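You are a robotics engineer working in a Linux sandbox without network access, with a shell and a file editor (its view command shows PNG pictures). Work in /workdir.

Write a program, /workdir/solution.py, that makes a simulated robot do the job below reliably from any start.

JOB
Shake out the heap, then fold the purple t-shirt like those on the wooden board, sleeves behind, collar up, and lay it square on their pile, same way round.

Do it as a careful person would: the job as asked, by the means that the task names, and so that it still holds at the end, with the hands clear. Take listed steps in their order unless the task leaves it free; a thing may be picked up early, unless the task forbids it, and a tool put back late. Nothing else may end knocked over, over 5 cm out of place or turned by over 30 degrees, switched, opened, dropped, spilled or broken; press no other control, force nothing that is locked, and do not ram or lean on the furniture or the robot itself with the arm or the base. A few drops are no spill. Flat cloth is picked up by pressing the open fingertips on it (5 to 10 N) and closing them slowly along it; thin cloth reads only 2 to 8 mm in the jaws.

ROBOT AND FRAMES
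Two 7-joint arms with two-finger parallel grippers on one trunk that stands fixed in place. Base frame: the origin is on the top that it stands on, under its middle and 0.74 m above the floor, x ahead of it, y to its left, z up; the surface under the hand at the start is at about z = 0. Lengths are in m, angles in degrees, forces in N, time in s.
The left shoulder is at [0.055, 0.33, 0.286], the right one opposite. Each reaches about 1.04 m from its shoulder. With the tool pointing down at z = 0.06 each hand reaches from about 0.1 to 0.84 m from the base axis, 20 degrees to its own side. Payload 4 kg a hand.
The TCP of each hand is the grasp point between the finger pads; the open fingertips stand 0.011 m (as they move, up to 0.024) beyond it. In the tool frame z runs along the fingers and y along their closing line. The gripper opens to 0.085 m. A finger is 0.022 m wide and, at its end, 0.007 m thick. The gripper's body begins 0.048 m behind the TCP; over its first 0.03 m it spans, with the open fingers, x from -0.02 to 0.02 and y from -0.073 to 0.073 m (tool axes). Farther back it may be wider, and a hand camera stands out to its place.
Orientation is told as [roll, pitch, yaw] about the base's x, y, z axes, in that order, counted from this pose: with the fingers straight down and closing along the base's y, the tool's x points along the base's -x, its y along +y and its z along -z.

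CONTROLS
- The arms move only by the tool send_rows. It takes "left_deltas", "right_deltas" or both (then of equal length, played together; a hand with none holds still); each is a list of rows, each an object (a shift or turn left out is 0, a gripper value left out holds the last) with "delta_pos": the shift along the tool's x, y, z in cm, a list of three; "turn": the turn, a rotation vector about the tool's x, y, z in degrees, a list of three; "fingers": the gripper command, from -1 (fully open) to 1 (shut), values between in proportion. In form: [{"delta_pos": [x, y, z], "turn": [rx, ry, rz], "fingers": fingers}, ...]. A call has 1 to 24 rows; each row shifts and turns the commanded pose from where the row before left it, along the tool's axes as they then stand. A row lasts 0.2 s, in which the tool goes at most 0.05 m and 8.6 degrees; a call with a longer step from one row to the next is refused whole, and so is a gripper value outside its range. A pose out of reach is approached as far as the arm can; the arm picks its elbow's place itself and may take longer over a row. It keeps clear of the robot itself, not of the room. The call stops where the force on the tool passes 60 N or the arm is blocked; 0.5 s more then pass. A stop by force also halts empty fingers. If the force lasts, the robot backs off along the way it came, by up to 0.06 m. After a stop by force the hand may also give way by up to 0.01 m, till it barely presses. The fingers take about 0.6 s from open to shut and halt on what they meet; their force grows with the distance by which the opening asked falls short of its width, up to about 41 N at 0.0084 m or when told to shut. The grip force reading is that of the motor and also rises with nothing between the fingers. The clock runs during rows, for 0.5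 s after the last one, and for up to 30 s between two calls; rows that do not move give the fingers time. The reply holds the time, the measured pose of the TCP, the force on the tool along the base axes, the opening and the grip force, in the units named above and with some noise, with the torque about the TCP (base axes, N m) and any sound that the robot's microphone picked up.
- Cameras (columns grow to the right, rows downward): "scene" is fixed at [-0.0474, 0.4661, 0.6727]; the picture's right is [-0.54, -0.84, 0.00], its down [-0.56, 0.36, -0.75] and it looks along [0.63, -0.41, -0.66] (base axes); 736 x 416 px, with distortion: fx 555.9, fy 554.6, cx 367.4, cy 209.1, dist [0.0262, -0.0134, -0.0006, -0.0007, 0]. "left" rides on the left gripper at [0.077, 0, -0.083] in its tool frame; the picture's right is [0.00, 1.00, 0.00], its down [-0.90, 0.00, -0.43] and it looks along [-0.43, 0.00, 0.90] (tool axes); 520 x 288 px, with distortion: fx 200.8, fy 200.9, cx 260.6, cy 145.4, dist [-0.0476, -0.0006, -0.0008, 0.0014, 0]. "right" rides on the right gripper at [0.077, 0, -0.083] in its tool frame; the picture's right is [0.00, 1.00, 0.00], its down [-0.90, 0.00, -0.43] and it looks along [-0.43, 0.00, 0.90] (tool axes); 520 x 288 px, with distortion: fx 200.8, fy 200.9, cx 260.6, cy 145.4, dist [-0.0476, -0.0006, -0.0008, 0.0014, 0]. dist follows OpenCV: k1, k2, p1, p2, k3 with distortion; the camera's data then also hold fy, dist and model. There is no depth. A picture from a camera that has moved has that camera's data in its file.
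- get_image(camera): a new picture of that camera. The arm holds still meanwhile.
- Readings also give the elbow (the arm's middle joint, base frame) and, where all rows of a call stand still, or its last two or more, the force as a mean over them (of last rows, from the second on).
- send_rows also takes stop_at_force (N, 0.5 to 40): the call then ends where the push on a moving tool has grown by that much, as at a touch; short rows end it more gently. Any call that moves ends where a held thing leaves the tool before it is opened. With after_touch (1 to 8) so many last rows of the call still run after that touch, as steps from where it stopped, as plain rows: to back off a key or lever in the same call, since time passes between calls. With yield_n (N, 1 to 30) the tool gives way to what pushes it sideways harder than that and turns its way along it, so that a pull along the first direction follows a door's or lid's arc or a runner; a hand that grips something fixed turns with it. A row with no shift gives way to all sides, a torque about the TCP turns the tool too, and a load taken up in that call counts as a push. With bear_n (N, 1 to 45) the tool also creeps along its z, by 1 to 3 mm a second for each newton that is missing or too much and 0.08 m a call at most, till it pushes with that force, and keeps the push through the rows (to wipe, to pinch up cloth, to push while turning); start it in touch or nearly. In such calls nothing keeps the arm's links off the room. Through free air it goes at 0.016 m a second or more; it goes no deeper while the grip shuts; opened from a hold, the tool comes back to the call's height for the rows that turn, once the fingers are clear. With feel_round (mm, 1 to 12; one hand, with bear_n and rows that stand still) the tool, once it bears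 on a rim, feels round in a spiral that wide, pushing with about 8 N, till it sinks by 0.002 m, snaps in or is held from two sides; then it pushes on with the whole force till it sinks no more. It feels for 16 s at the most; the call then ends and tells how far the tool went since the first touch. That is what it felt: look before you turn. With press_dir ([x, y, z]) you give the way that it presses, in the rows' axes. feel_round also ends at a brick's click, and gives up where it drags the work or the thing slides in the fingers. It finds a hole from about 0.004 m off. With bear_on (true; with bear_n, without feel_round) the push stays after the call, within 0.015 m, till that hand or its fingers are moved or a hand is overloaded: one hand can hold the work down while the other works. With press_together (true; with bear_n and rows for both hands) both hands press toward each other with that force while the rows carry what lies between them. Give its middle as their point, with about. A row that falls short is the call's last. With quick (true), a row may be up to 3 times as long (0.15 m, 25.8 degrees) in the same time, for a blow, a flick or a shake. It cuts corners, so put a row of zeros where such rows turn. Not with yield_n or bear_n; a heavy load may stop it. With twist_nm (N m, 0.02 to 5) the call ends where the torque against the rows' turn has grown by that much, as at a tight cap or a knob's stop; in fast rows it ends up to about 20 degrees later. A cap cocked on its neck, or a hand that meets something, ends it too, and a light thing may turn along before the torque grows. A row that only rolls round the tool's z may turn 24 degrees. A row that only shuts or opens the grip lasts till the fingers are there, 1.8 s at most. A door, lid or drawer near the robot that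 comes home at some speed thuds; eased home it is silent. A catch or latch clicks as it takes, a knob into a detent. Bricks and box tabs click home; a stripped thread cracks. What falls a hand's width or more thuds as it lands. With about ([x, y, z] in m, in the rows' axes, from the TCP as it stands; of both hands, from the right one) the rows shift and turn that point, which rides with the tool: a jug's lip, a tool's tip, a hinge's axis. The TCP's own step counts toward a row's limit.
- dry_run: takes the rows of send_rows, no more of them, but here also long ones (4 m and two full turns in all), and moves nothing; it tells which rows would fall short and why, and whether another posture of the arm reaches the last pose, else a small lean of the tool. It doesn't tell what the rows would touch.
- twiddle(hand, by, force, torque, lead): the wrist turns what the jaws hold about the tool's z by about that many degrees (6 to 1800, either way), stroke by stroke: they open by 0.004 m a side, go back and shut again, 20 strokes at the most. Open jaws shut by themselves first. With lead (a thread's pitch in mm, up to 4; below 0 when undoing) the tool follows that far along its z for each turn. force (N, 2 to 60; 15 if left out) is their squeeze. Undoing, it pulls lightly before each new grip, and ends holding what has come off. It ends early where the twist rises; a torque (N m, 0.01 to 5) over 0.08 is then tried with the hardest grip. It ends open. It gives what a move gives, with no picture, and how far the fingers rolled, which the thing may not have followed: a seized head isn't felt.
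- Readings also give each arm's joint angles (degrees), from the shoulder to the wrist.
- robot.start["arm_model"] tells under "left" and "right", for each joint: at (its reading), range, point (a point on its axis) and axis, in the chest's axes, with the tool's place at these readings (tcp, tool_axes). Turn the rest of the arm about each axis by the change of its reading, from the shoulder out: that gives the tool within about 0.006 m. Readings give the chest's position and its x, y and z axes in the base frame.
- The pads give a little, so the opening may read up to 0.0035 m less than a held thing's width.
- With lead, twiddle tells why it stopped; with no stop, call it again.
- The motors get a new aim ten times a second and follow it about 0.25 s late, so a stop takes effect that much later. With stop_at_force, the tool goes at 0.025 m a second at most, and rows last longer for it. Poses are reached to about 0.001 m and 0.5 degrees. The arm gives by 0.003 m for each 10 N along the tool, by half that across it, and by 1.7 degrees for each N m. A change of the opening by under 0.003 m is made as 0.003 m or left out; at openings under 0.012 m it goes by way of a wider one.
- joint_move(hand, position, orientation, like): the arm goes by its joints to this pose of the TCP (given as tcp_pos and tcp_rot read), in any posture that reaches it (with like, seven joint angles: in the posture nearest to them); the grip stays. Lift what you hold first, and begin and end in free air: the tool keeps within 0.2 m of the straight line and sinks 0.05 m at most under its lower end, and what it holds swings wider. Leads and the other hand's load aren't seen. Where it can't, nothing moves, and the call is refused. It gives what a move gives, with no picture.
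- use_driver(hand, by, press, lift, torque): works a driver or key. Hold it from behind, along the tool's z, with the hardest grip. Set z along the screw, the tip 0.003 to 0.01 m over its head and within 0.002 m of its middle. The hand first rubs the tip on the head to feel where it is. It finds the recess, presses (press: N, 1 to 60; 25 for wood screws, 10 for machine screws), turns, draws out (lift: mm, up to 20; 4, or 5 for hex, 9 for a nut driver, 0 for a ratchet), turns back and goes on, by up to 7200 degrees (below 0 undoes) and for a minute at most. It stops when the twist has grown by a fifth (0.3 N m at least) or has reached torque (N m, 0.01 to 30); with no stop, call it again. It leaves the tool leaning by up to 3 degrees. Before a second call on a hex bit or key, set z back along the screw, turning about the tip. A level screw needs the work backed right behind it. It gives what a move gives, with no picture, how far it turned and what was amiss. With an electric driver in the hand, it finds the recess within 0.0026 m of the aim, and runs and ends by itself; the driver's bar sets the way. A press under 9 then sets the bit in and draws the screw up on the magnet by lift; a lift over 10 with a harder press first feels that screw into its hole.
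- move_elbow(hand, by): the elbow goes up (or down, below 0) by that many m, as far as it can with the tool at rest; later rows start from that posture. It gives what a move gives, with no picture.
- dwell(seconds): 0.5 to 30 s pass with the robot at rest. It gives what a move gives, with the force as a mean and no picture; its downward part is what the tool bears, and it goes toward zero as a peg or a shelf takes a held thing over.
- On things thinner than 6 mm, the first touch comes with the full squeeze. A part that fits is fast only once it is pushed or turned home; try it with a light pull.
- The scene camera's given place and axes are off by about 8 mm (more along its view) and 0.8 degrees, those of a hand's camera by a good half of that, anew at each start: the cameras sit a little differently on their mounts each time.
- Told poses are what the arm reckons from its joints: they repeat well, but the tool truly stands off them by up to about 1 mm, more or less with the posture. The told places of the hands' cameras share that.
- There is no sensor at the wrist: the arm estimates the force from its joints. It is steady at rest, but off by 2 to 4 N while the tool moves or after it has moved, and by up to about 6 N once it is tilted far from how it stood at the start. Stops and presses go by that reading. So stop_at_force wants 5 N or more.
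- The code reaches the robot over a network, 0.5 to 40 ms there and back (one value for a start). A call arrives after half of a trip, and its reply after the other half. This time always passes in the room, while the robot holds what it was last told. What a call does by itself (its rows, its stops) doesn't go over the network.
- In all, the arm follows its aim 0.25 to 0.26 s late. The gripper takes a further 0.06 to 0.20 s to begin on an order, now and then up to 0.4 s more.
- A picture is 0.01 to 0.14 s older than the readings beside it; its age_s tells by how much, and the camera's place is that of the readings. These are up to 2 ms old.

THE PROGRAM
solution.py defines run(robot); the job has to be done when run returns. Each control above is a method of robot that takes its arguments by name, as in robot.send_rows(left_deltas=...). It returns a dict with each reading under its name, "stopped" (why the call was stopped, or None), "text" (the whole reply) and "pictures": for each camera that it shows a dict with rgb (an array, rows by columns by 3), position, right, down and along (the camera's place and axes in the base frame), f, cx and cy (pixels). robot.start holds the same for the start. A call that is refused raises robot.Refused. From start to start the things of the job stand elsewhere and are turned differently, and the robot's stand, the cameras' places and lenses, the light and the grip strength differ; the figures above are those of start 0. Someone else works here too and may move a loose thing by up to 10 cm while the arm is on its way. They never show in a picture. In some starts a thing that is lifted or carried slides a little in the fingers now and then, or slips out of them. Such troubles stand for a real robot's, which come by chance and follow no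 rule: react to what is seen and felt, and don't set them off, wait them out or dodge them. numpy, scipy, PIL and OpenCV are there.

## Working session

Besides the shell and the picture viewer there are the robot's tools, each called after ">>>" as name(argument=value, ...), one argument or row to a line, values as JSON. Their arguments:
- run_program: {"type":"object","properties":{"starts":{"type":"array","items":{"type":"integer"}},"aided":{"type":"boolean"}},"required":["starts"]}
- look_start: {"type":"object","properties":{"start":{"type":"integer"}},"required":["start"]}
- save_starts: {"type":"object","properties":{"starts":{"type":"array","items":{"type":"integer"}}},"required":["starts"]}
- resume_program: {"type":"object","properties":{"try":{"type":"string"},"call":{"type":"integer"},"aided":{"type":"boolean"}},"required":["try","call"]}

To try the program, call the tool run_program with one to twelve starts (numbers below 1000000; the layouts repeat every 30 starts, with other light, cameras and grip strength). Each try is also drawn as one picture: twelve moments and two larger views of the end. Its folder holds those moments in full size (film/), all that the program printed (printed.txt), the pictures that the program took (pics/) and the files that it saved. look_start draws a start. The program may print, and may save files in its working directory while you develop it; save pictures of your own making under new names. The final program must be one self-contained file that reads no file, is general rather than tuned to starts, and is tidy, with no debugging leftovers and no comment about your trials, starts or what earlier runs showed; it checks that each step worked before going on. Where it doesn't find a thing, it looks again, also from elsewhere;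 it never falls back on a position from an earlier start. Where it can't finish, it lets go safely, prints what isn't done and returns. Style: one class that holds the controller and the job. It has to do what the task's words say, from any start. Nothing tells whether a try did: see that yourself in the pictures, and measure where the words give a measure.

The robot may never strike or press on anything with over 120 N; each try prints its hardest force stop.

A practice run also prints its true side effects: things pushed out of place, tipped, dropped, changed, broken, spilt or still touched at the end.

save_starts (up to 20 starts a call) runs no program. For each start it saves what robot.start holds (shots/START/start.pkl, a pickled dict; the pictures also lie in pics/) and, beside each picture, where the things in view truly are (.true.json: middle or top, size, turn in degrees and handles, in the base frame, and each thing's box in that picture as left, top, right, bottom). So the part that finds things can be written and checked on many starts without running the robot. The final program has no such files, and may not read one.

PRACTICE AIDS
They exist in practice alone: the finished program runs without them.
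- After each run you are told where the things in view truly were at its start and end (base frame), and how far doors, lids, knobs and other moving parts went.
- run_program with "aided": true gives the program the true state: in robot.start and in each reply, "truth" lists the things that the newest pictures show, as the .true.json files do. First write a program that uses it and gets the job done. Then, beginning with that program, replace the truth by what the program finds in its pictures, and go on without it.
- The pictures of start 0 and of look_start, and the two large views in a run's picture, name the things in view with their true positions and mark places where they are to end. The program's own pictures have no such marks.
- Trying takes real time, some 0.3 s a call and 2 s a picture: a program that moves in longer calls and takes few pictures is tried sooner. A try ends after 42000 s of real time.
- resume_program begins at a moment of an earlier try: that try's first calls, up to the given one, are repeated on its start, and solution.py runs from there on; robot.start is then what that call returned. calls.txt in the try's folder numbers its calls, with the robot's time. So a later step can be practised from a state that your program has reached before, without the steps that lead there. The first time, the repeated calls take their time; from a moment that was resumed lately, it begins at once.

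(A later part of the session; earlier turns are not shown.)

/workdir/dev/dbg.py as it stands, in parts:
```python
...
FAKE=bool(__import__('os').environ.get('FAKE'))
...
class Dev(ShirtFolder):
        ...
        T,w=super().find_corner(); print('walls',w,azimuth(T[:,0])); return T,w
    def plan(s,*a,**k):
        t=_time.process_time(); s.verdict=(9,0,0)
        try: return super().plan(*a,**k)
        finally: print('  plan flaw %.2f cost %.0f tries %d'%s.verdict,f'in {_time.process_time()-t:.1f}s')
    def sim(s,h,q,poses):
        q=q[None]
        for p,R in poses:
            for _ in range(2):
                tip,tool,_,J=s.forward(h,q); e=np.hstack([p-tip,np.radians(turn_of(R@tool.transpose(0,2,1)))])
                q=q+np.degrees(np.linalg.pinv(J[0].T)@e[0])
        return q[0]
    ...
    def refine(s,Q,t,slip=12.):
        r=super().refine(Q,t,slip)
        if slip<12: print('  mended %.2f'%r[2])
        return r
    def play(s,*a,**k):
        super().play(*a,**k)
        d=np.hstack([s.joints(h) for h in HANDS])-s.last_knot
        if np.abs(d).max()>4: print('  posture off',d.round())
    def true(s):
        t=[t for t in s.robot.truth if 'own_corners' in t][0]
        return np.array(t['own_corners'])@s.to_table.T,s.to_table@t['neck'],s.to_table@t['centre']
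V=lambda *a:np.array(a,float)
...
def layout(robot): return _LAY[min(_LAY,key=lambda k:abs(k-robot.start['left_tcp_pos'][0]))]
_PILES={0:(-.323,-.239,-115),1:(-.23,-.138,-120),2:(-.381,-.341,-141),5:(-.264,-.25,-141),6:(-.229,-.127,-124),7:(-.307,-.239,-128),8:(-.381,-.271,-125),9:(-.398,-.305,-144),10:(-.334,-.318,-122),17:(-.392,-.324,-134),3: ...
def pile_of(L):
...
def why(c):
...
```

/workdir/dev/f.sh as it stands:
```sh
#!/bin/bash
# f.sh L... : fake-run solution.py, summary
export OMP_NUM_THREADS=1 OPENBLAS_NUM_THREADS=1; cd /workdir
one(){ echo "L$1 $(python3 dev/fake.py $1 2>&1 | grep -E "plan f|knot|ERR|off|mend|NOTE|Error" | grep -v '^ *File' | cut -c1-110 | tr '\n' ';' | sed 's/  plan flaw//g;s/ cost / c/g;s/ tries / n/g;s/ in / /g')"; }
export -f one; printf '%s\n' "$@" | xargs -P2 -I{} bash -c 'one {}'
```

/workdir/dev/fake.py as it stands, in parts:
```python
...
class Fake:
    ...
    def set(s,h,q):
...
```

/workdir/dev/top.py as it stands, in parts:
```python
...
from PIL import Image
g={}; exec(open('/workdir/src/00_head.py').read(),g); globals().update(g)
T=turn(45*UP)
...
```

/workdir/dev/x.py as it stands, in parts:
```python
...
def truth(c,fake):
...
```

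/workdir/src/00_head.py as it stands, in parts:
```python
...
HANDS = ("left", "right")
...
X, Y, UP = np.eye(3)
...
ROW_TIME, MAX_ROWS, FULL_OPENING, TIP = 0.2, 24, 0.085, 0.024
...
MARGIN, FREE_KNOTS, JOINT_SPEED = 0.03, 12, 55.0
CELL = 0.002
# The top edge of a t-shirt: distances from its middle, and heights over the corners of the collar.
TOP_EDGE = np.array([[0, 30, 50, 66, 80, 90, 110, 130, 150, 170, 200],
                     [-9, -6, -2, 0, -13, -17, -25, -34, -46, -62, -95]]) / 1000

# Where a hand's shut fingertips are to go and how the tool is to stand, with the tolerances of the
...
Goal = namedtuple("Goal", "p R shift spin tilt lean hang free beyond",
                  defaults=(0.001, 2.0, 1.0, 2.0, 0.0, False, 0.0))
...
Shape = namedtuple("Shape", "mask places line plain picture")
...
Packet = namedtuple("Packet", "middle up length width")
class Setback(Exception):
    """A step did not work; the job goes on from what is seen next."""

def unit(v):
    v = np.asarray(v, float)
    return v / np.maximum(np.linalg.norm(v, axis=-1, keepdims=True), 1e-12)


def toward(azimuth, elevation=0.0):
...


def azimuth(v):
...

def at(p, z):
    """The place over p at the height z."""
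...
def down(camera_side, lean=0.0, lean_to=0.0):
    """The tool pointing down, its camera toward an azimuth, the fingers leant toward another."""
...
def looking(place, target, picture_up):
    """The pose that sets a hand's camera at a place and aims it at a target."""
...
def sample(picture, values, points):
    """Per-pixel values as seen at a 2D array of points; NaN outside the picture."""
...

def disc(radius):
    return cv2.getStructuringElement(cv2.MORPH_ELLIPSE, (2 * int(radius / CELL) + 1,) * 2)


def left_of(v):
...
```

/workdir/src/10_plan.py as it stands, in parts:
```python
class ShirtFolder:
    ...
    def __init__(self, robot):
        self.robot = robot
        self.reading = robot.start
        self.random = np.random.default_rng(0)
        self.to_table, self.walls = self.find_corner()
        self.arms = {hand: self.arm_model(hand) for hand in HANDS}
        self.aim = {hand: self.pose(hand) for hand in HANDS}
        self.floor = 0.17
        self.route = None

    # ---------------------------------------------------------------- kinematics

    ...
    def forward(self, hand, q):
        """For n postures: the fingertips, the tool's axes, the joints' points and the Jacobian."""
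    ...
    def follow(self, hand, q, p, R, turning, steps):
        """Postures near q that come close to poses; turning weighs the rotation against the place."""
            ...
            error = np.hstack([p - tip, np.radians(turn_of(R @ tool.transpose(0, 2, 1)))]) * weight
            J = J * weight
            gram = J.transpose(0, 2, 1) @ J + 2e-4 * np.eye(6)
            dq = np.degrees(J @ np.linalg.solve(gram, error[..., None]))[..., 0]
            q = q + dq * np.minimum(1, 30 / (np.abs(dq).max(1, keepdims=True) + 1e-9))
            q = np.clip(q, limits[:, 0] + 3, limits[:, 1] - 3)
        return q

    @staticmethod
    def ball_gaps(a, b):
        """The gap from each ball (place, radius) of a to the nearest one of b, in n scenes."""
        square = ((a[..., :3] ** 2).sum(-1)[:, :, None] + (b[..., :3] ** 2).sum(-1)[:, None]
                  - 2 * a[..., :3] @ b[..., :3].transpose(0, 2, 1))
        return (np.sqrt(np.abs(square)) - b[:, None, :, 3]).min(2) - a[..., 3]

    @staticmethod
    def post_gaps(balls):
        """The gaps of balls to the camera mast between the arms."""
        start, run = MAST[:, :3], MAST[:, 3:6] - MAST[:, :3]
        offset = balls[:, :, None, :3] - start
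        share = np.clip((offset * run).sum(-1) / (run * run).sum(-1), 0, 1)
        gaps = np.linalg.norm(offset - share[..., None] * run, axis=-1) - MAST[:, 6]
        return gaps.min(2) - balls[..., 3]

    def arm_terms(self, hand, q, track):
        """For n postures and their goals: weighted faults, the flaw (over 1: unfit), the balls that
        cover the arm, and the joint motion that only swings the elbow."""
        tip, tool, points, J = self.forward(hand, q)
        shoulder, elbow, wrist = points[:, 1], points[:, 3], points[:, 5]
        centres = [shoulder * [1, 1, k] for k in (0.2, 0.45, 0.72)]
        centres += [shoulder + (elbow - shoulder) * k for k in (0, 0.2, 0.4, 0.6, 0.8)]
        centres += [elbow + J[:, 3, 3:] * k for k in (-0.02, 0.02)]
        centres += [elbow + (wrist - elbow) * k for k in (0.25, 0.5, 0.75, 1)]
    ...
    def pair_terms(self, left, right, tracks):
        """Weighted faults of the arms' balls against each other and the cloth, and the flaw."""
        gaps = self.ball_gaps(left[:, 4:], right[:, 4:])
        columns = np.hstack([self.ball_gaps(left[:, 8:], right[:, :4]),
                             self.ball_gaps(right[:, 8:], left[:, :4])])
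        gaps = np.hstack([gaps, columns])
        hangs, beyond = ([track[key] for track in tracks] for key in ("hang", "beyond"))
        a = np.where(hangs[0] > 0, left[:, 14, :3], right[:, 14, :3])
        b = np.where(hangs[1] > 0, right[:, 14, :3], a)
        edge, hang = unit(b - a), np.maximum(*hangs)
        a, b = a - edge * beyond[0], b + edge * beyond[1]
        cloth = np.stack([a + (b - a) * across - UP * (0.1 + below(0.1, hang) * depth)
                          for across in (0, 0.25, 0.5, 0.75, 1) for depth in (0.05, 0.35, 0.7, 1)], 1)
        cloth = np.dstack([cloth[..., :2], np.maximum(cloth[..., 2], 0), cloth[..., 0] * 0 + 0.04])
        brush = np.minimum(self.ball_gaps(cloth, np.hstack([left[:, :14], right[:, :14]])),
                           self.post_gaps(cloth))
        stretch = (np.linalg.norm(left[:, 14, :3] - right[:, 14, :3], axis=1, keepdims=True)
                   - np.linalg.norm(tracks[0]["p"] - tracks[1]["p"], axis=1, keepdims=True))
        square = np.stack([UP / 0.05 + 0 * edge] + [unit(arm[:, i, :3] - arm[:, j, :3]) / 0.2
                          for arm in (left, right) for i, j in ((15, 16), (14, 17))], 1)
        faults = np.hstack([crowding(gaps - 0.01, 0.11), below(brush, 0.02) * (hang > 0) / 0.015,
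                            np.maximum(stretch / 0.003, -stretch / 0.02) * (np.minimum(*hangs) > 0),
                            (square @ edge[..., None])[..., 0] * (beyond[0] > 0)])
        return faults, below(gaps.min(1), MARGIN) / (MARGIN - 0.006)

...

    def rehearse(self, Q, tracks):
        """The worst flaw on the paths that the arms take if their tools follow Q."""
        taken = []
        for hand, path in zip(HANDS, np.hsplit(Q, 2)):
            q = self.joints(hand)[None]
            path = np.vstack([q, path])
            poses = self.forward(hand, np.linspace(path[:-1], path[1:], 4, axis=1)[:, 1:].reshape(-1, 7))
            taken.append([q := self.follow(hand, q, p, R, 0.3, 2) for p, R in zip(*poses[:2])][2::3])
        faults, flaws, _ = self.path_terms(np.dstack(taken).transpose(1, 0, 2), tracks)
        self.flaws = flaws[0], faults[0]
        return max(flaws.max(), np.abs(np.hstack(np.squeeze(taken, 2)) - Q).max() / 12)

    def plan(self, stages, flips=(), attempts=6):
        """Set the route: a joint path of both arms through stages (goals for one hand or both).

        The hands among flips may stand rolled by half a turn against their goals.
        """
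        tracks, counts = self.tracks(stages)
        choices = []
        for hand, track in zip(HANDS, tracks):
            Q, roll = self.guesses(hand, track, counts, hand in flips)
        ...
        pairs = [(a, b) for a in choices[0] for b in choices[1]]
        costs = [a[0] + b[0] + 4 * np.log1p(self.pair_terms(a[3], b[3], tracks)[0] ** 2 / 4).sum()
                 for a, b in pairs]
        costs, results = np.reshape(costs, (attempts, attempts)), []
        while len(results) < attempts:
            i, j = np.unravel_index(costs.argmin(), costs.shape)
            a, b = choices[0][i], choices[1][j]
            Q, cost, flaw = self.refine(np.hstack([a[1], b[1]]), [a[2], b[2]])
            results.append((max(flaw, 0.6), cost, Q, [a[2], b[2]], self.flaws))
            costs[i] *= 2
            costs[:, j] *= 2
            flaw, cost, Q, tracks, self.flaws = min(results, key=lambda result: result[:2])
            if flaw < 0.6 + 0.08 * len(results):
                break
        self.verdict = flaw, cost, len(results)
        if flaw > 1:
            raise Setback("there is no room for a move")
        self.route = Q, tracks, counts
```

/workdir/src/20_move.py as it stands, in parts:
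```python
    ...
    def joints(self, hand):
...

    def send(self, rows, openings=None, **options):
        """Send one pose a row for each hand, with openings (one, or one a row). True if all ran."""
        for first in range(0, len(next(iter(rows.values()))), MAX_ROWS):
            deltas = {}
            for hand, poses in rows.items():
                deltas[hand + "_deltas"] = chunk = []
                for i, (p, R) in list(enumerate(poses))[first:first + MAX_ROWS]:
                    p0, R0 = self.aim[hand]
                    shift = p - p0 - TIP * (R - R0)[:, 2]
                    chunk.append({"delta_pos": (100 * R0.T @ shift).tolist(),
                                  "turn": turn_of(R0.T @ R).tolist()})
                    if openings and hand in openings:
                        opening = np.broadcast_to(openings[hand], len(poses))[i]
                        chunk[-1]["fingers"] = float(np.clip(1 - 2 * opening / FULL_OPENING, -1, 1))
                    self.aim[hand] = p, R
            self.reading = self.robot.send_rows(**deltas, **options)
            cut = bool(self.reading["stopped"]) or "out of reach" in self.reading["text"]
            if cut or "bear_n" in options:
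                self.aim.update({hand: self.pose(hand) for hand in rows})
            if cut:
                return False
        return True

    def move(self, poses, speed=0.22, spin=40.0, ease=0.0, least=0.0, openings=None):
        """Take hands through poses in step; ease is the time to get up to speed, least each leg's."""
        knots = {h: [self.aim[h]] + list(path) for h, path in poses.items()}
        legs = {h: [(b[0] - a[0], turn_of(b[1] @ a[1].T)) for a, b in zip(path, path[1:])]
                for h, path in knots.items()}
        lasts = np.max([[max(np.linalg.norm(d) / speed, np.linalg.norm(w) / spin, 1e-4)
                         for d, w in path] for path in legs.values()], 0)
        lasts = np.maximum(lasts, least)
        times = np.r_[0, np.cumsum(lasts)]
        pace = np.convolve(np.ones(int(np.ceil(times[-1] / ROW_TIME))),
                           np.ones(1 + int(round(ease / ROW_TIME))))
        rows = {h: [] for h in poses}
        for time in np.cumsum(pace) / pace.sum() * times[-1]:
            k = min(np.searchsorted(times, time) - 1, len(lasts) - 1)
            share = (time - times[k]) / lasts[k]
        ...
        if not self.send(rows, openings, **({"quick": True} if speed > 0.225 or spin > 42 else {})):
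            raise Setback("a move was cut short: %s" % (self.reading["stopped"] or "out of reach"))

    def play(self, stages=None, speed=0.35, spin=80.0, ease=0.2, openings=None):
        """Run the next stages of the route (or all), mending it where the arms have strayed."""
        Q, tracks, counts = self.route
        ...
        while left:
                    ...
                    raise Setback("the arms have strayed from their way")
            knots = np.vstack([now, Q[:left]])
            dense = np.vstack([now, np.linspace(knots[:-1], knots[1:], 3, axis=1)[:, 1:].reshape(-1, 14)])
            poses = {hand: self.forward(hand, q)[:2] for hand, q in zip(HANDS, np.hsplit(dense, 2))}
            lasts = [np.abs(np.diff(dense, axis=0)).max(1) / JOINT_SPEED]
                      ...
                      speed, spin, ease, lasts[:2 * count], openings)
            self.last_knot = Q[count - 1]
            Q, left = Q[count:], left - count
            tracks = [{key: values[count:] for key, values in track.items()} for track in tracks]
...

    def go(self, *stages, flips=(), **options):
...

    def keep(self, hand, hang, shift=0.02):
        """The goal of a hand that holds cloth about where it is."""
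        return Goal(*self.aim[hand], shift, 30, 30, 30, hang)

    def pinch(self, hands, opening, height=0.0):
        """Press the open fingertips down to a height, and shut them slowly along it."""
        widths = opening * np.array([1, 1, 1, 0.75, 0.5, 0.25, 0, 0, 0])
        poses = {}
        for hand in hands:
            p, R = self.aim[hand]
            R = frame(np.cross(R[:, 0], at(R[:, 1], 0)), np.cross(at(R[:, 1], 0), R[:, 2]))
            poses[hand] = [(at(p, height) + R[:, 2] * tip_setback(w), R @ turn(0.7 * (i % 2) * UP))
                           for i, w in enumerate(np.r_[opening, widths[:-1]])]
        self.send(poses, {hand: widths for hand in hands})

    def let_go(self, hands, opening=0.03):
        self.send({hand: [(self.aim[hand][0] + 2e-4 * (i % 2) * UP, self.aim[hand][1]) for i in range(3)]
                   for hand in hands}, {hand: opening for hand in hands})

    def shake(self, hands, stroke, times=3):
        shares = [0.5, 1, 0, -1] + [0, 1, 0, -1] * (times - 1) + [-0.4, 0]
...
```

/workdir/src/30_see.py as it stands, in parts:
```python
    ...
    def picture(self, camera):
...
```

View /workdir/pics/m.png

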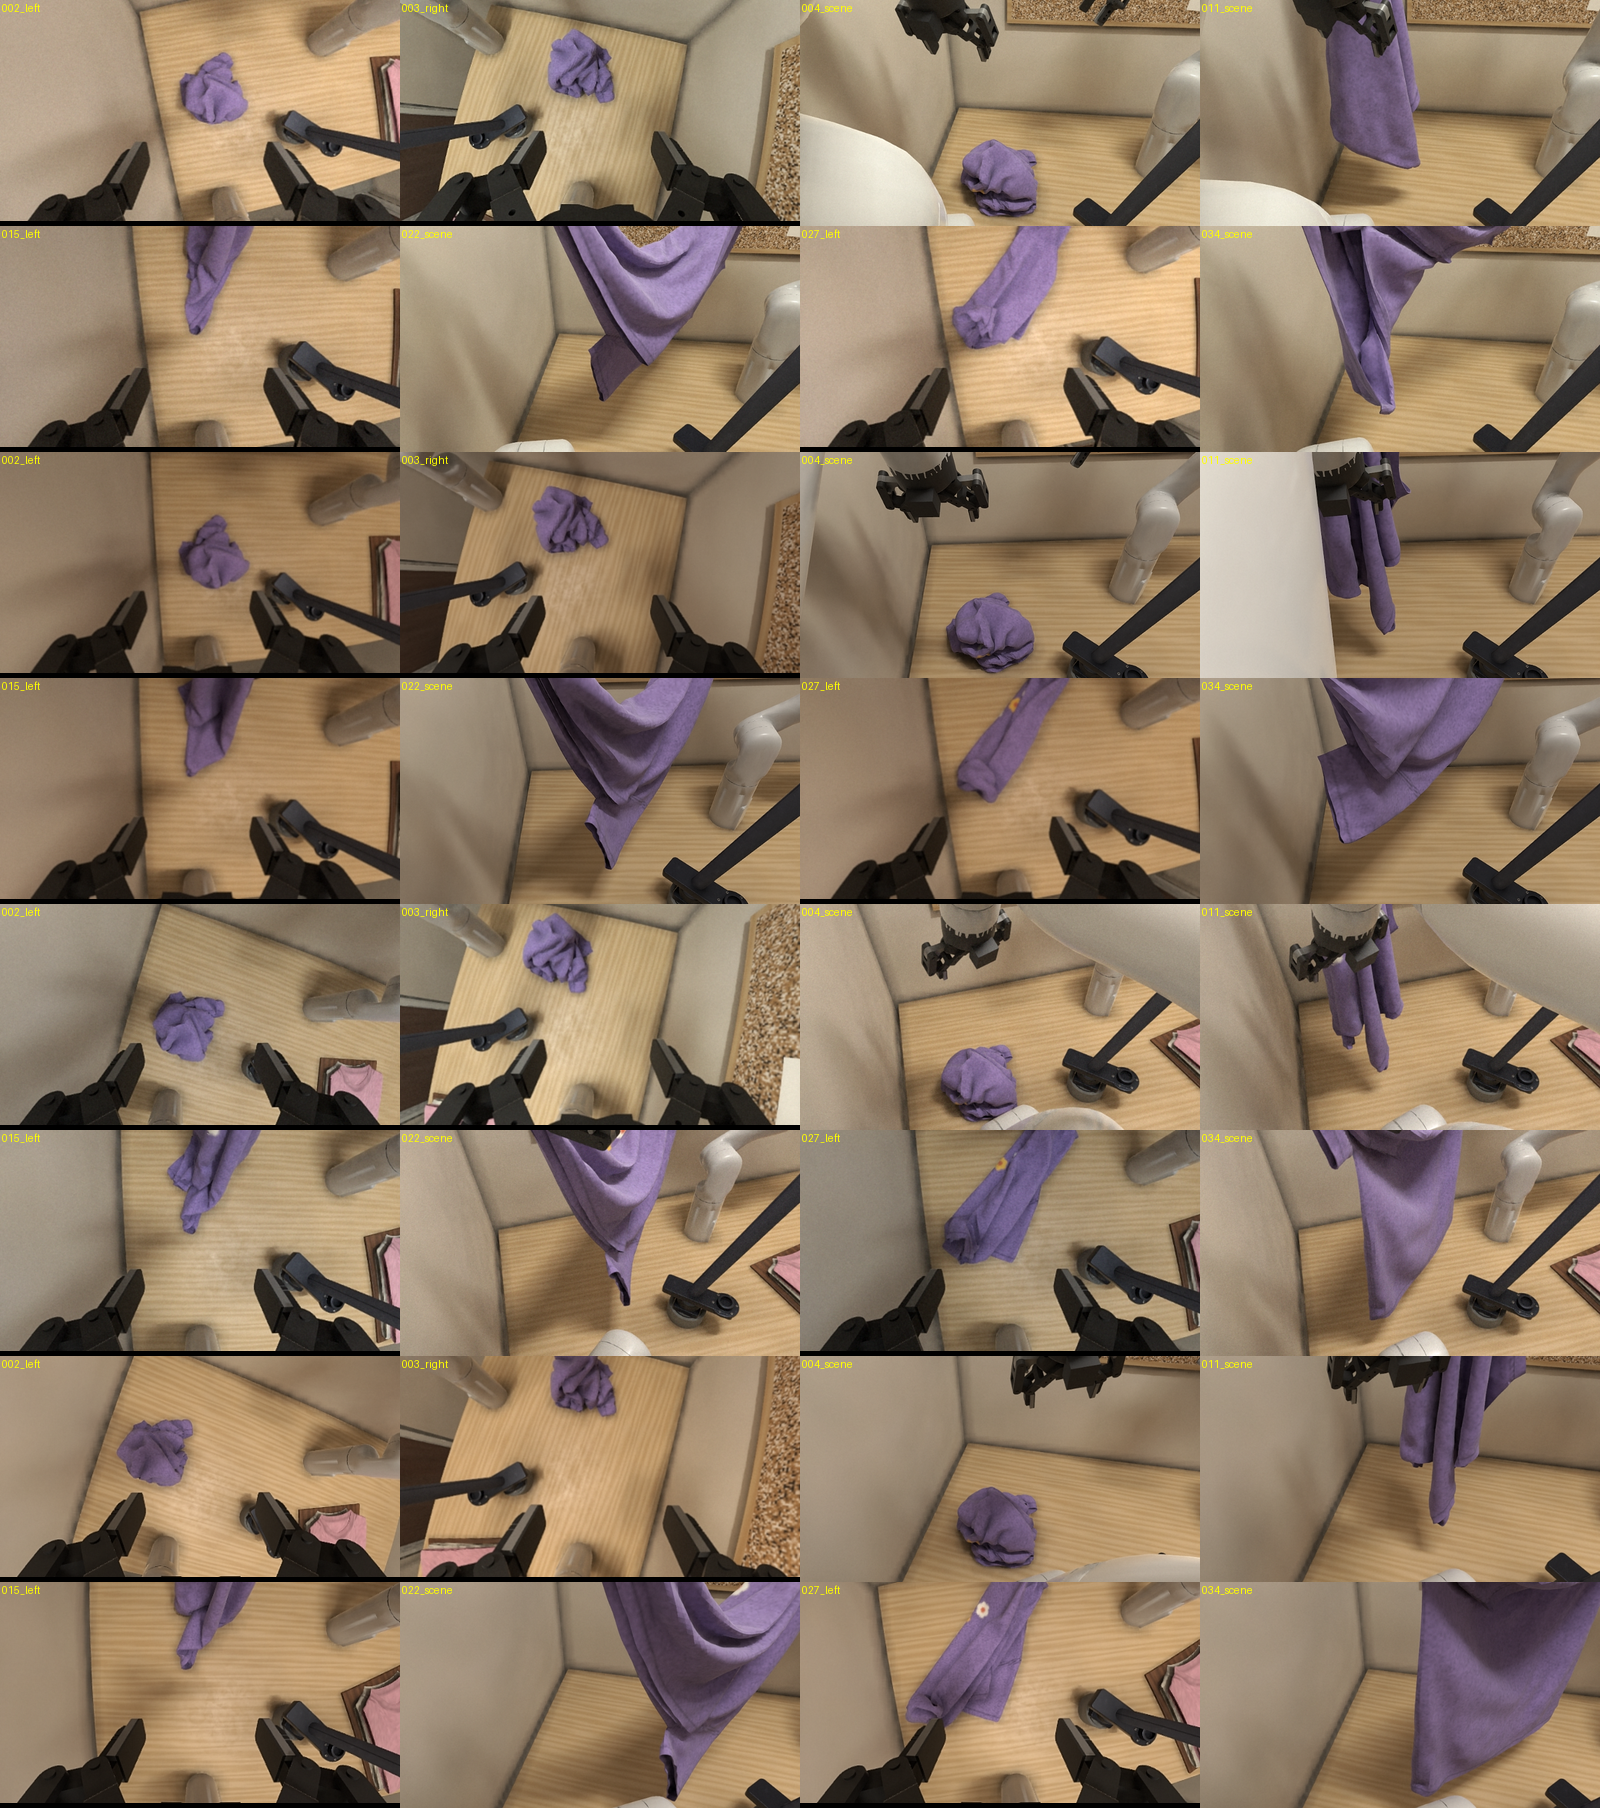

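```bash
cd /workdir && cp -r src old/src_ctx4 && python3 - <<'E'
f='src/10_plan.py'; s=open(f).read()
a=s.index('    def rehearse'); b=s.index('    def plan(')
s=s[:a]+'''    def rehearse(self, Q, tracks):
        """The worst flaw on the paths that the arms take if their tools follow Q."""
        taken = []
        for hand, path in zip(HANDS, np.hsplit(Q, 2)):
            q = self.joints(hand)[None]
            poses = self.forward(hand, subdivided(np.vstack([q, path]), 3))
            taken.append([q := self.follow(hand, q, p, R, 0.3, 2) for p, R in zip(*poses[:2])])
        taken = np.dstack(taken)[:, 0]
        tracks = [{key: np.repeat(values, 3, 0) for key, values in track.items()} for track in tracks]
        for track in tracks:
            for key in ("p_weight", "R_weight"):
                track[key][np.arange(len(taken)) % 3 < 2] = 0
        return max(self.path_terms(taken[None], tracks)[1].max(), np.abs(taken[2::3] - Q).max() / 12)

'''+s[b:]
s=s.replace("results.append((max(flaw, 0.6), cost, Q, [a[2], b[2]], self.flaws))","results.append((max(flaw, 0.6), cost, Q, [a[2], b[2]]))")
s=s.replace("flaw, cost, Q, tracks, self.flaws = min(","flaw, cost, Q, tracks = min(")
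s=s.replace("        self.verdict = flaw, cost, len(results)\n","")
s=s.replace("np.maximum(stretch / 0.003, -stretch / 0.02)","np.maximum(stretch / 0.002, -stretch / 0.015)")
open(f,'w').write(s)
f='src/20_move.py'; s=open(f).read()
s=s.replace("""            knots = np.vstack([now, Q[:left]])
            dense = np.vstack([now, np.linspace(knots[:-1], knots[1:], 3, axis=1)[:, 1:].reshape(-1, 14)])
""","""            dense = np.vstack([now, subdivided(np.vstack([now, Q[:left]]), 2)])
""")
s=s.replace("            self.last_knot = Q[count - 1]\n","")
s=s.replace('''            raise Setback("a move was cut short: %s" % (self.reading["stopped"] or "out of reach"))
''','''            raise Setback("a move was cut short: %s" % (self.reading["stopped"] or "out of reach"))
        if not all(self.holds(hand) for hand in self.holders):
            raise Setback("the shirt has slipped")
''')
s=s.replace('''    def send(self''','''    def holds(self, hand):
        return THINNEST < self.reading[hand + "_grip_width"] < 0.03

    def send(self''')
s=s.replace('''        self.send(poses, {hand: widths for hand in hands})

    def let_go(self, hands, opening=0.03):
''','''        self.send(poses, {hand: widths for hand in hands})

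    def let_go(self, hands, opening=0.03):
        self.holders -= set(hands)
''')
s=s.replace('''    def shake(self''','''    def draw_back(self, hands, way=0 * UP):
        """Let go, slide the fingers out from under the cloth and lift them."""
        self.let_go(hands, 0.025)
        self.move({hand: [(self.aim[hand][0] + way + rise * UP, self.aim[hand][1]) for rise in (0.005, 0.07)]
                   for hand in hands}, 0.15)

    def shake(self''')
open(f,'w').write(s)
f='src/00_head.py'; s=open(f).read()
s=s.replace('''def disc(radius)''','''def subdivided(path, parts):
    """A path without its first point, each of its steps cut in parts."""
    return np.linspace(path[:-1], path[1:], parts + 1, axis=1)[:, 1:].reshape(-1, path.shape[1])


def disc(radius)''')
s=s.replace('''CELL = 0.002
''','''CELL = 0.002
THINNEST, PILE_TOP = 0.0012, 0.047
# The folded shirt's width, and the length of its lower part, which is folded behind.
FOLDED_WIDTH, TUCKED_LENGTH = 0.286, 0.27
''')
s=s.replace('''        self.route = None
''','''        self.route = None
        self.holders = set()
''')
s=s.replace('''def unit(v)''','''class Miss(Setback):
    """A step did not begin; nothing has changed, so it can be tried again."""


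def unit(v)''')
open(f,'w').write(s)
f='src/30_see.py'; s=open(f).read()
s=s.replace('''    @staticmethod
    def find_collar''','''    @staticmethod
    def find_end(shape, middle, inward, depth=0.04):
        """The straight end of a shape near middle: its own middle, the way in, and its width."""
        def edge(p, way):
            spokes = shape.line - p
            near = np.abs(spokes @ left_of(way)) < 0.015
            if not near.any():
                raise Setback("the shirt does not lie as it was laid")
            return p + way * (spokes[near] @ way).max()

        a, b = (edge(middle + side * 0.15 * left_of(inward), -inward) for side in (1, -1))
        inward = -left_of(unit(a - b))
        a, b = (edge((a + b) / 2 + depth * inward, side * left_of(inward)) for side in (1, -1))
        return at((a + b) / 2 - depth * inward, 0), inward, np.linalg.norm(a - b)

    @staticmethod
    def find_collar''')
s=s.replace('''    @staticmethod
    def measure_packet''','''    @staticmethod
    def shows_print(shape):
        """Whether the front is up: its print is much lighter than the cloth."""
        green = sample(shape.picture, shape.picture["rgb"][..., 1], shape.places)
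        green = green[ndimage.binary_erosion(shape.mask, iterations=8)]
        return (green > 1.6 * np.nanmedian(green)).sum() * CELL ** 2 > 3e-4

    @staticmethod
    def measure_packet''')
open(f,'w').write(s)
E
cat > src/40_job.py <<'E'
    # ---------------------------------------------------------------- handling

    def bay(self, ahead, left, z):
        """A place told along and across the corner's bisector, kept clear of the walls."""
        left += np.clip(0.45 * (self.walls[1] - self.walls[0]), -0.05, 0.04)
        return np.minimum(ahead * toward(45) + left * toward(135) + z * UP, [*self.walls - 0.08, z])

    def lane(self, x, z):
        """A place on the line along the left wall on which the shirt is folded."""
        return np.array([x, min(self.walls[1] - 0.285, 0.27), z])

    @staticmethod
    def holding(p, line, shift=0.02, slack=60.0, lean=0.0, lean_to=45.0):
        """The goal of a hand that holds cloth whose plane has the azimuth line."""
        return Goal(np.array(p, float), down(line, lean, lean_to), shift, slack, slack, slack, p[2])

    def spread(self, ahead, span, z, shift=0.012):
        """The goals of both hands as they hold the shirt up across the corner."""
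        lean = np.interp(z, [0.3, 0.7], [0, 50])
        return {hand: self.holding(self.bay(ahead, side * span / 2, z), 135, shift, 45, lean)
                for hand, side in zip(HANDS, (1, -1))}

    @staticmethod
    def straight(middle, line, span, shift, slack, leans, hang, beyond=(0.02, 0.02)):
        """The goals of both hands as they hold an edge straight; line is its azimuth from the left hand."""
        return {hand: Goal(middle + side * span / 2 * toward(line), down(line, lean, line + 90),
                           shift, slack, slack, slack, min(hang, middle[2]), False, past)
                for hand, side, lean, past in zip(HANDS, (-1, 1), leans, beyond)}

    def along_lane(self, span, path):
        """The stages that take an edge, held across the lane, through places (x, z, tolerance)."""
        return [self.straight(self.lane(x, z), -90, span, shift, 25 + 30 * z, [70 * z] * 2, z)
                for x, z, shift in path]

    @staticmethod
    def viewing(place, target, picture_up):
        pose = looking(place, np.array(target, float), toward(picture_up))
        return Goal(*pose, 0.03, 25, 12, 8, 0.0, True)

    def survey(self):
        """The shirt as each hand's camera sees it from above the corner, the plainer view first."""
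        self.go({"left": self.viewing((0.14, 0.30, 0.55), (0.2, 0.27, 0), -5),
                 "right": self.viewing((0.29, 0.07, 0.55), (0.26, 0.15, 0), 95)},
                openings=dict.fromkeys(HANDS, FULL_OPENING))
        shapes = [shape for hand in HANDS if (shape := self.shape(self.picture(hand)))]
        if not shapes:
            raise Setback("the shirt is not in the corner")
        return sorted(shapes, key=lambda shape: -shape.plain.mean())

    def take(self, spots, then, opening=0.05, spin=10.0):
        """Pinch the cloth at spots (for each hand a place and the azimuth of the pinched ridge),
        with the route planned on through the stages that follow."""
        waiting = {hand: self.keep(hand) for hand in self.holders}
        stages = [{**waiting, **{hand: Goal(p + rise * UP, down(ridge), 0.001, spin, 1, 30, 0.0, free)
                                 for hand, (p, ridge) in spots.items()}}
                  for rise, free in ((0.09, True), (0.02, False))]
        self.plan(stages + then, tuple(spots))
        self.play(2, openings=dict.fromkeys(spots, opening))
        self.pinch({hand: p[2] for hand, (p, _) in spots.items()}, opening)
        if not all(self.holds(hand) for hand in spots):
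            self.draw_back(spots)
            raise Miss("a pinch caught no cloth")
        self.holders |= set(spots)

    @staticmethod
    def insist(step, *arguments):
        """Do a step; where it misses, it looks and tries again."""
        for _ in range(2):
            try:
                return step(*arguments)
            except Miss as miss:
                print("Trying again:", miss)
        return step(*arguments)

    @staticmethod
    def by_side(spots):
        """Two spots dealt out to the hands."""
        return dict(zip(HANDS, sorted(spots, key=lambda spot: spot[0] @ toward(-60))))

    # ---------------------------------------------------------------- shaking out

    def hang_by_tip(self, way):
        """Lift the shirt by a tip, shake it, and draw it so that its lowest end trails on the table."""
        tip, way = self.find_tip(self.survey()[0], way)
        lift = [self.holding((0.2, 0.28, 0.4), azimuth(way), 0.05, 90),
                self.holding((0.14, 0.3, 0.87), 105, 0.015, 60, 80, 105)]
        drag = [self.holding(p, 105, 0.015, 60, lean, 100) for p, lean in (
            ((0.05, 0.33, 0.81), 75), ((0.2, 0.28, 0.73), 65), ((0.33, 0.21, 0.65), 60),
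            ((0.41, 0.16, 0.58), 55))]
        self.take({"right": (at(tip - 0.015 * way, 0), azimuth(way))},
                  [{"right": goal} for goal in lift + drag], opening=0.06)
        self.play(2)
        self.shake(["right"], 0.04 * toward(105) + 0.015 * UP, 3)
        self.play(speed=0.22, ease=0.4)

    def spread_by_end(self, way, depth, lay):
        """Take the trailing end with the left hand, shake the shirt out between both hands and lay it."""
        self.go({"left": self.viewing((0.1, 0.28, 0.45), (0.12, 0.26, 0), -5), "right": self.keep("right")},
                openings={"left": FULL_OPENING})
        shape = self.shape(self.picture("left"))
        if shape is None:
            raise Setback("no end of the shirt trails on the table")
        tip, way = self.find_tip(shape, way)
        lift = [self.spread(0.26, 0.54, 0.4, 0.04), self.spread(0.21, 0.6, depth + 0.08),
                self.spread(0.15, 0.6, depth + 0.02)]
        self.take({"left": (at(tip - 0.014 * way, 0), azimuth(way))}, lift + lay, spin=20)
        self.play(2)
        self.shake(HANDS, 0.035 * toward(45) + 0.015 * UP, 2)
        self.play(speed=0.22, ease=0.4)

    def shake_out(self, way):
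        """From a heap to the shirt laid down by both sleeves, its hem in the open.

        Hung by a sleeve, the far corner of the hem is lowest; hung by these two, the other sleeve.
        """
        self.insist(self.hang_by_tip, way)
        wall_x, side = self.walls[0], min(self.walls[1] - 0.08, 0.5)
        self.insist(self.spread_by_end, toward(155), 0.56, [
            {"left": self.holding((x, side, z), line, 0.02, 60, 30, line - 90),
             "right": self.holding((right_x, side - span, right_z), line, 0.03, 60, 30, line - 90)}
            for x, z, right_x, span, right_z, line in ((0.08, 0.5, 0.38, 0.42, 0.52, 125),
                                                       (0.25, 0.37, 0.41, 0.45, 0.44, 110),
                                                       (wall_x - 0.12, 0.16, 0.42, 0.42, 0.36, 95))])
        self.let_go(["left"])
        self.insist(self.spread_by_end, toward(190), 0.58,
                    [self.spread(ahead, 0.6, z) for ahead, z in ((0.25, 0.53), (0.36, 0.44), (0.45, 0.26), (0.46, 0.1))])
        self.let_go(HANDS)

    # ---------------------------------------------------------------- folding

    def fold_hem_up(self):
        """Hang the shirt by its hem, lay it face down and turn the lower part back over it."""
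        corners = next(filter(None, map(self.find_hem, self.survey())), None)
        if corners is None:
            raise Setback("the hem does not lie open")
        spots = self.by_side([(at(p - 0.02 * way, 0), azimuth(way) + 90) for p, way in corners])
        span = np.linalg.norm(spots["left"][0] - spots["right"][0])
        fold, held = self.walls[0] - 0.09, TUCKED_LENGTH - 0.02
        lay = self.along_lane(span, [
            (0.2, 0.73, 0.015), (0.1, 0.68, 0.01), (0.2, 0.56, 0.01), (fold + 0.04, held + 0.013, 0.002),
            (fold - 0.34 * held, 0.74 * held, 0.003), (fold - 0.77 * held, 0.39 * held, 0.003),
            (fold - held, 0.025, 0.002)])
        self.take(spots, [self.spread(0.26, 0.9 * span, 0.4, 0.04)] + lay, spin=20)
        self.play(2)
        self.shake(HANDS, 0.035 * X + 0.015 * UP, 2)
        self.play(3, speed=0.2, ease=0.4)
        self.play(speed=0.16, ease=0.4)
        self.draw_back(HANDS, -0.006 * X)

    def turn_face_up(self):
        """Hang the half-folded shirt by its fold and lay it with its front on top."""
        middle, inward, width = self.find_end(self.survey()[0], self.lane(self.walls[0] - 0.15, 0), -X)
        if not 0.42 < width < 0.51 or inward @ X > -0.95:
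            raise Setback("the half fold does not lie straight")
        span, wall = width - 0.032, self.walls[0]
        spots = self.by_side([(middle + 0.012 * inward + side * span / 2 * left_of(inward), azimuth(inward) + 90)
                              for side in (1, -1)])
        self.take(spots, self.along_lane(span + 0.003, [
            (wall - 0.17, 0.2, 0.01), (wall - 0.19, 0.46, 0.01), (wall - 0.04, 0.39, 0.005),
            (wall - 0.09, 0.32, 0.003), (wall - 0.33, 0.08, 0.003), (wall - 0.4, 0.02, 0.003)]), spin=5)
        self.play(2)
        self.shake(HANDS, 0.02 * X + 0.01 * UP, 2)
        self.play(speed=0.17, ease=0.4)
        self.draw_back(HANDS, -0.006 * X)

    def view_pile(self, middle):
        self.go({"right": self.viewing(at(middle + 0.06 * X - 0.06 * Y, 0.5), middle, 200)},
                openings={"right": FULL_OPENING})
        return self.picture("right")

    def find_pile(self):
        """The top shirt of the pile, looked at till all of its outline is in sight."""
        middle = np.array([-0.04, self.walls[1] - 0.96, 0])
        for step in (-0.1 * Y, 0.15 * X, -0.2 * X, 0.2 * Y):
            shape = self.shape(self.view_pile(middle), pink, PILE_TOP, (-0.45, -0.95), (0.35, -0.03))
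            if shape is None:
                middle = middle + step
                continue
            pile = self.measure_packet(shape)
            if shape.plain.mean() > 0.95 and pile.width > 0.25 and pile.length > 0.32:
                return pile
            middle = pile.middle + 0.3 * step
        raise Setback("the pile is not in plain sight")

    def carry(self, start, pile, span):
        """The stages that take the lifted ridge from start, over the mast, and lay it on the pile.

        The arms stand on both sides of the mast, so the right hand has to pass over its top. The lay
        goes across the pile and back, which folds the second side under.
        """
        def ridge(middle, line, shift, slack, leans):
            return self.straight(np.array(middle), line, span, shift, slack, leans, 0.5, (0.025, 0.11))

        line, across = azimuth(pile.up), left_of(pile.up)
        end = pile.middle - 0.045 * pile.up + (FOLDED_WIDTH / 2 - 0.029) * across
        above = end - 0.07 * across + 0.54 * UP
        over = [(start + (0, -0.07, 0.25), 0, 0.01, 25, (0, 0)), (start + (0, -0.09, 0.55), 0, 0.03, 60, (-20, 20)),
                ((0.1, 0.14, 0.66), 30, 0.05, 120, (-45, 60)), ((-0.1, 0.07, 0.86), 45, 0.04, 120, (-75, 85)),
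                ((-0.21, -0.01, 0.96), 53, 0.03, 120, (-95, 95)), ((-0.29, -0.09, 0.98), 50, 0.02, 120, (-100, 100)),
                ((-0.36, -0.17, 0.94), 46, 0.02, 120, (-100, 100)), ((-0.35, -0.26, 0.85), 42, 0.03, 120, (-95, 95)),
                ((above + (-0.35, -0.28, 0.82)) / 2, 20 + line / 2, 0.05, 120, (-75, 60)),
                (above, line, 0.02, 80, (-60, 0))]
        lay = [(end + back * across + z * UP, line, 0.002, slack, (-slack, 0)) for back, z, slack in (
            (-0.07, 0.49, 60), (-0.18, 0.38, 55), (-0.295, 0.27, 55), (-0.17, 0.19, 45), (-0.06, 0.1, 30), (0, 0.02, 20))]
        return [ridge(*stage) for stage in over + lay]

    def fold_onto_pile(self, pile):
        """Lift the shirt along one side's fold line, so that this side hangs behind, and lay it."""
        shapes = self.survey()
        middle, up, width = self.find_end(shapes[0], self.lane(self.walls[0] - 0.35, 0), X)
        spots = {hand: (middle + along * up + FOLDED_WIDTH / 2 * left_of(up), azimuth(up))
                 for hand, along in zip(HANDS, (0.025, TUCKED_LENGTH - 0.02))}
        ends = [p for p, _ in spots.values()]
        self.take(spots, self.carry(np.mean(ends, 0), pile, np.linalg.norm(ends[1] - ends[0]) - 0.002), spin=5)
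        self.play(2, speed=0.18, ease=0.4)
        self.play(8, speed=0.18, spin=40, ease=0.6)
        self.play(3, speed=0.15, ease=0.4)
        self.play(speed=0.15, ease=0.4)
        self.draw_back(HANDS, 0.02 * left_of(pile.up))
E
python3 - <<'E'
f='/workdir/src/20_move.py'; s=open(f).read()
s=s.replace('''    def keep(self, hand, hang, shift=0.02):
        """The goal of a hand that holds cloth about where it is."""
        return Goal(*self.aim[hand], shift, 30, 30, 30, hang)
''','''    def keep(self, hand):
        """The goal of a hand that holds cloth about where it is."""
        return Goal(*self.aim[hand], 0.02, 30, 30, 30, self.aim[hand][0][2])
''')
s=s.replace('''    def pinch(self, hands, opening, height=0.0):
        """Press the open fingertips down to a height, and shut them slowly along it."""''','''    def pinch(self, heights, opening):
        """Press the open fingertips of hands down to heights, and shut them slowly along them."""''')
s=s.replace('''        for hand in hands:
            p, R = self.aim[hand]
            R = frame''','''        for hand, height in heights.items():
            p, R = self.aim[hand]
            R = frame''')
s=s.replace("at(p, height) + R","at(p, height + 0.001) + R").replace("{hand: widths for hand in hands})","{hand: widths for hand in heights})")
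open(f,'w').write(s)
f='/workdir/dev/dbg.py'; s=open(f).read()
a=s.index("    def plan(s,*a,**k):"); b=s.index("    def sim(")
s=s[:a]+'''    def plan(s,*a,**k):
        t=_time.process_time(); s.tried=[]
        try: return super().plan(*a,**k)
        finally:
            b=min(s.tried,key=lambda r:(max(r[0],.6),r[1])); s.flaws=b[2]
            print('  plan flaw %.2f cost %.0f tries %d'%(b[0],b[1],len(s.tried)),f'in {_time.process_time()-t:.1f}s',why(s) if b[0]>.75 else '')
    def path_terms(s,Q,t):
        r=super().path_terms(Q,t); s.stash=r[1][0],r[0][0]; return r
'''+s[b:]
s=s.replace("""        if slip<12: print('  mended %.2f'%r[2])
""","""        if slip<12: print('  mended %.2f'%r[2])
        else: s.tried.append((r[2],r[1],s.stash))
""")
a=s.index("    def play(s,*a,**k):"); b=s.index("    def true(s)")
s=s[:a]+s[b:]
s=s.replace("3:(-.42,-.35,-147)","3:(-.413,-.376,-136)")
open(f,'w').write(s)
E
cat > dev/j.py <<'E'
class Job(Dev):
    def survey(s):
        r=super().survey(); s.snap(); return r
    def snap(s):
        if not FAKE: s.picture('scene')
    def shake(s,*a,**k):
        super().shake(*a,**k); s.snap()
    def take(s,spots,*a,**k):
        print('TAKE',{h:(p.round(3).tolist(),round(r)) for h,(p,r) in spots.items()}); super().take(spots,*a,**k)
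    def plan(s,*a,**k):
        super().plan(*a,**k)
        if _os.environ.get('V'):
            for i in np.cumsum(s.route[2])-1: print('     ',s.route[0][i].round().astype(int))
    def find_end(s,*a):
        r=super().find_end(*a); print('END',r[0],azimuth(r[1]),r[2]); return r
    def find_pile(s):
        r=super().find_pile(); print('PILE',r.middle,azimuth(r.up),r.length,r.width); return r
if FAKE:
    class Job(Job):
        def holds(s,h): return True
        def shape(s,*a): return Shape(None,None,None,np.ones(3),None)
        def find_tip(s,sh,way=None):
            if way is None: return s.to_table@s.robot.truth[0]['own_corners'][2],toward(-10)
            return (V(.09,.31,0),toward(155)) if way[1]>0 else (V(.08,s.lane(0,0)[1]+.05,0),toward(190))
        def find_hem(s,sh): return [(s.bay(.15,k*.235,0),toward(225-45*k)) for k in (1,-1)]
        def find_end(s,sh,m,i): return s.lane(s.walls[0]-(.09 if i[0]<0 else .412),0),i,.47
        def measure_packet(s,sh):
            L=layout(s.robot); pc,pa=pile_of(L) if L in _PILES else (V(-.05,s.walls[1]-.96,.047),0)
            return Packet(pc,toward(pa),.35,.28)
E
cat > dev/e14.py <<'E'
def exp(robot):
    c=Job(robot); print('STEP shake'); c.shake_out(None); print('STEP hem'); c.insist(c.fold_hem_up); print('STEP turn'); c.insist(c.turn_face_up)
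    print('STEP pile'); pile=c.find_pile(); print('STEP carry'); c.insist(c.fold_onto_pile,pile); print('STEP look'); c.go({'left':Goal(V(-.35,0,.45),down(0),.05,90,40,40,0.,True)}); c.view_pile(pile.middle)
E
sed -i 's/plan f|knot/STEP|plan f|knot/; s/cut -c1-110/cut -c1-150/; s/s\/ in \/ \/g/s\/ in \/ \/g;s\/STEP \/\/g;s\/ n1 [0-9.]*s\/\/g/' dev/f.sh; dev/b.sh dev/j.py dev/e14.py;  dev/f.sh 0 1 2 3 5 8 9 10 14
```

```text
L1 shake; 0.20 c13 ;AttributeError: 'Job' object has no attribute 'holders'. Did you mean: 'holds'?;ERR AttributeError("'Job' object has no attribute 'holders'");
L0 shake; 0.23 c20 ;AttributeError: 'Job' object has no attribute 'holders'. Did you mean: 'holds'?;ERR AttributeError("'Job' object has no attribute 'holders'");
L2 shake; 0.52 c10 ;AttributeError: 'Job' object has no attribute 'holders'. Did you mean: 'holds'?;ERR AttributeError("'Job' object has no attribute 'holders'");
L3 shake; 1.06 c24 n6 1.6s knot 0/36 Llwall5:4.5 Llwall11:1.1 Llwall9:1.0 Llwall8:0.9;ERR Setback('there is no room for a move');
L5 shake; 0.85 c13 n4 1.0s knot 0/36 Llwall11:3.7 Llwall9:1.5 Llwall13:1.2 Llwall17:0.8;AttributeError: 'Job' object has no attribute 'holders'. Did you mean: 'holds'?;ERR AttributeError("'Job' object has no attribute 'holders'");
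L8 shake; 0.21 c18 ;AttributeError: 'Job' object has no attribute 'holders'. Did you mean: 'holds'?;ERR AttributeError("'Job' object has no attribute 'holders'");
L9 shake; 0.11 c10 ;AttributeError: 'Job' object has no attribute 'holders'. Did you mean: 'holds'?;ERR AttributeError("'Job' object has no attribute 'holders'");
L10 shake; 0.12 c12 ;AttributeError: 'Job' object has no attribute 'holders'. Did you mean: 'holds'?;ERR AttributeError("'Job' object has no attribute 'holders'");
L14 shake; 0.11 c10 ;AttributeError: 'Job' object has no attribute 'holders'. Did you mean: 'holds'?;ERR AttributeError("'Job' object has no attribute 'holders'");
```

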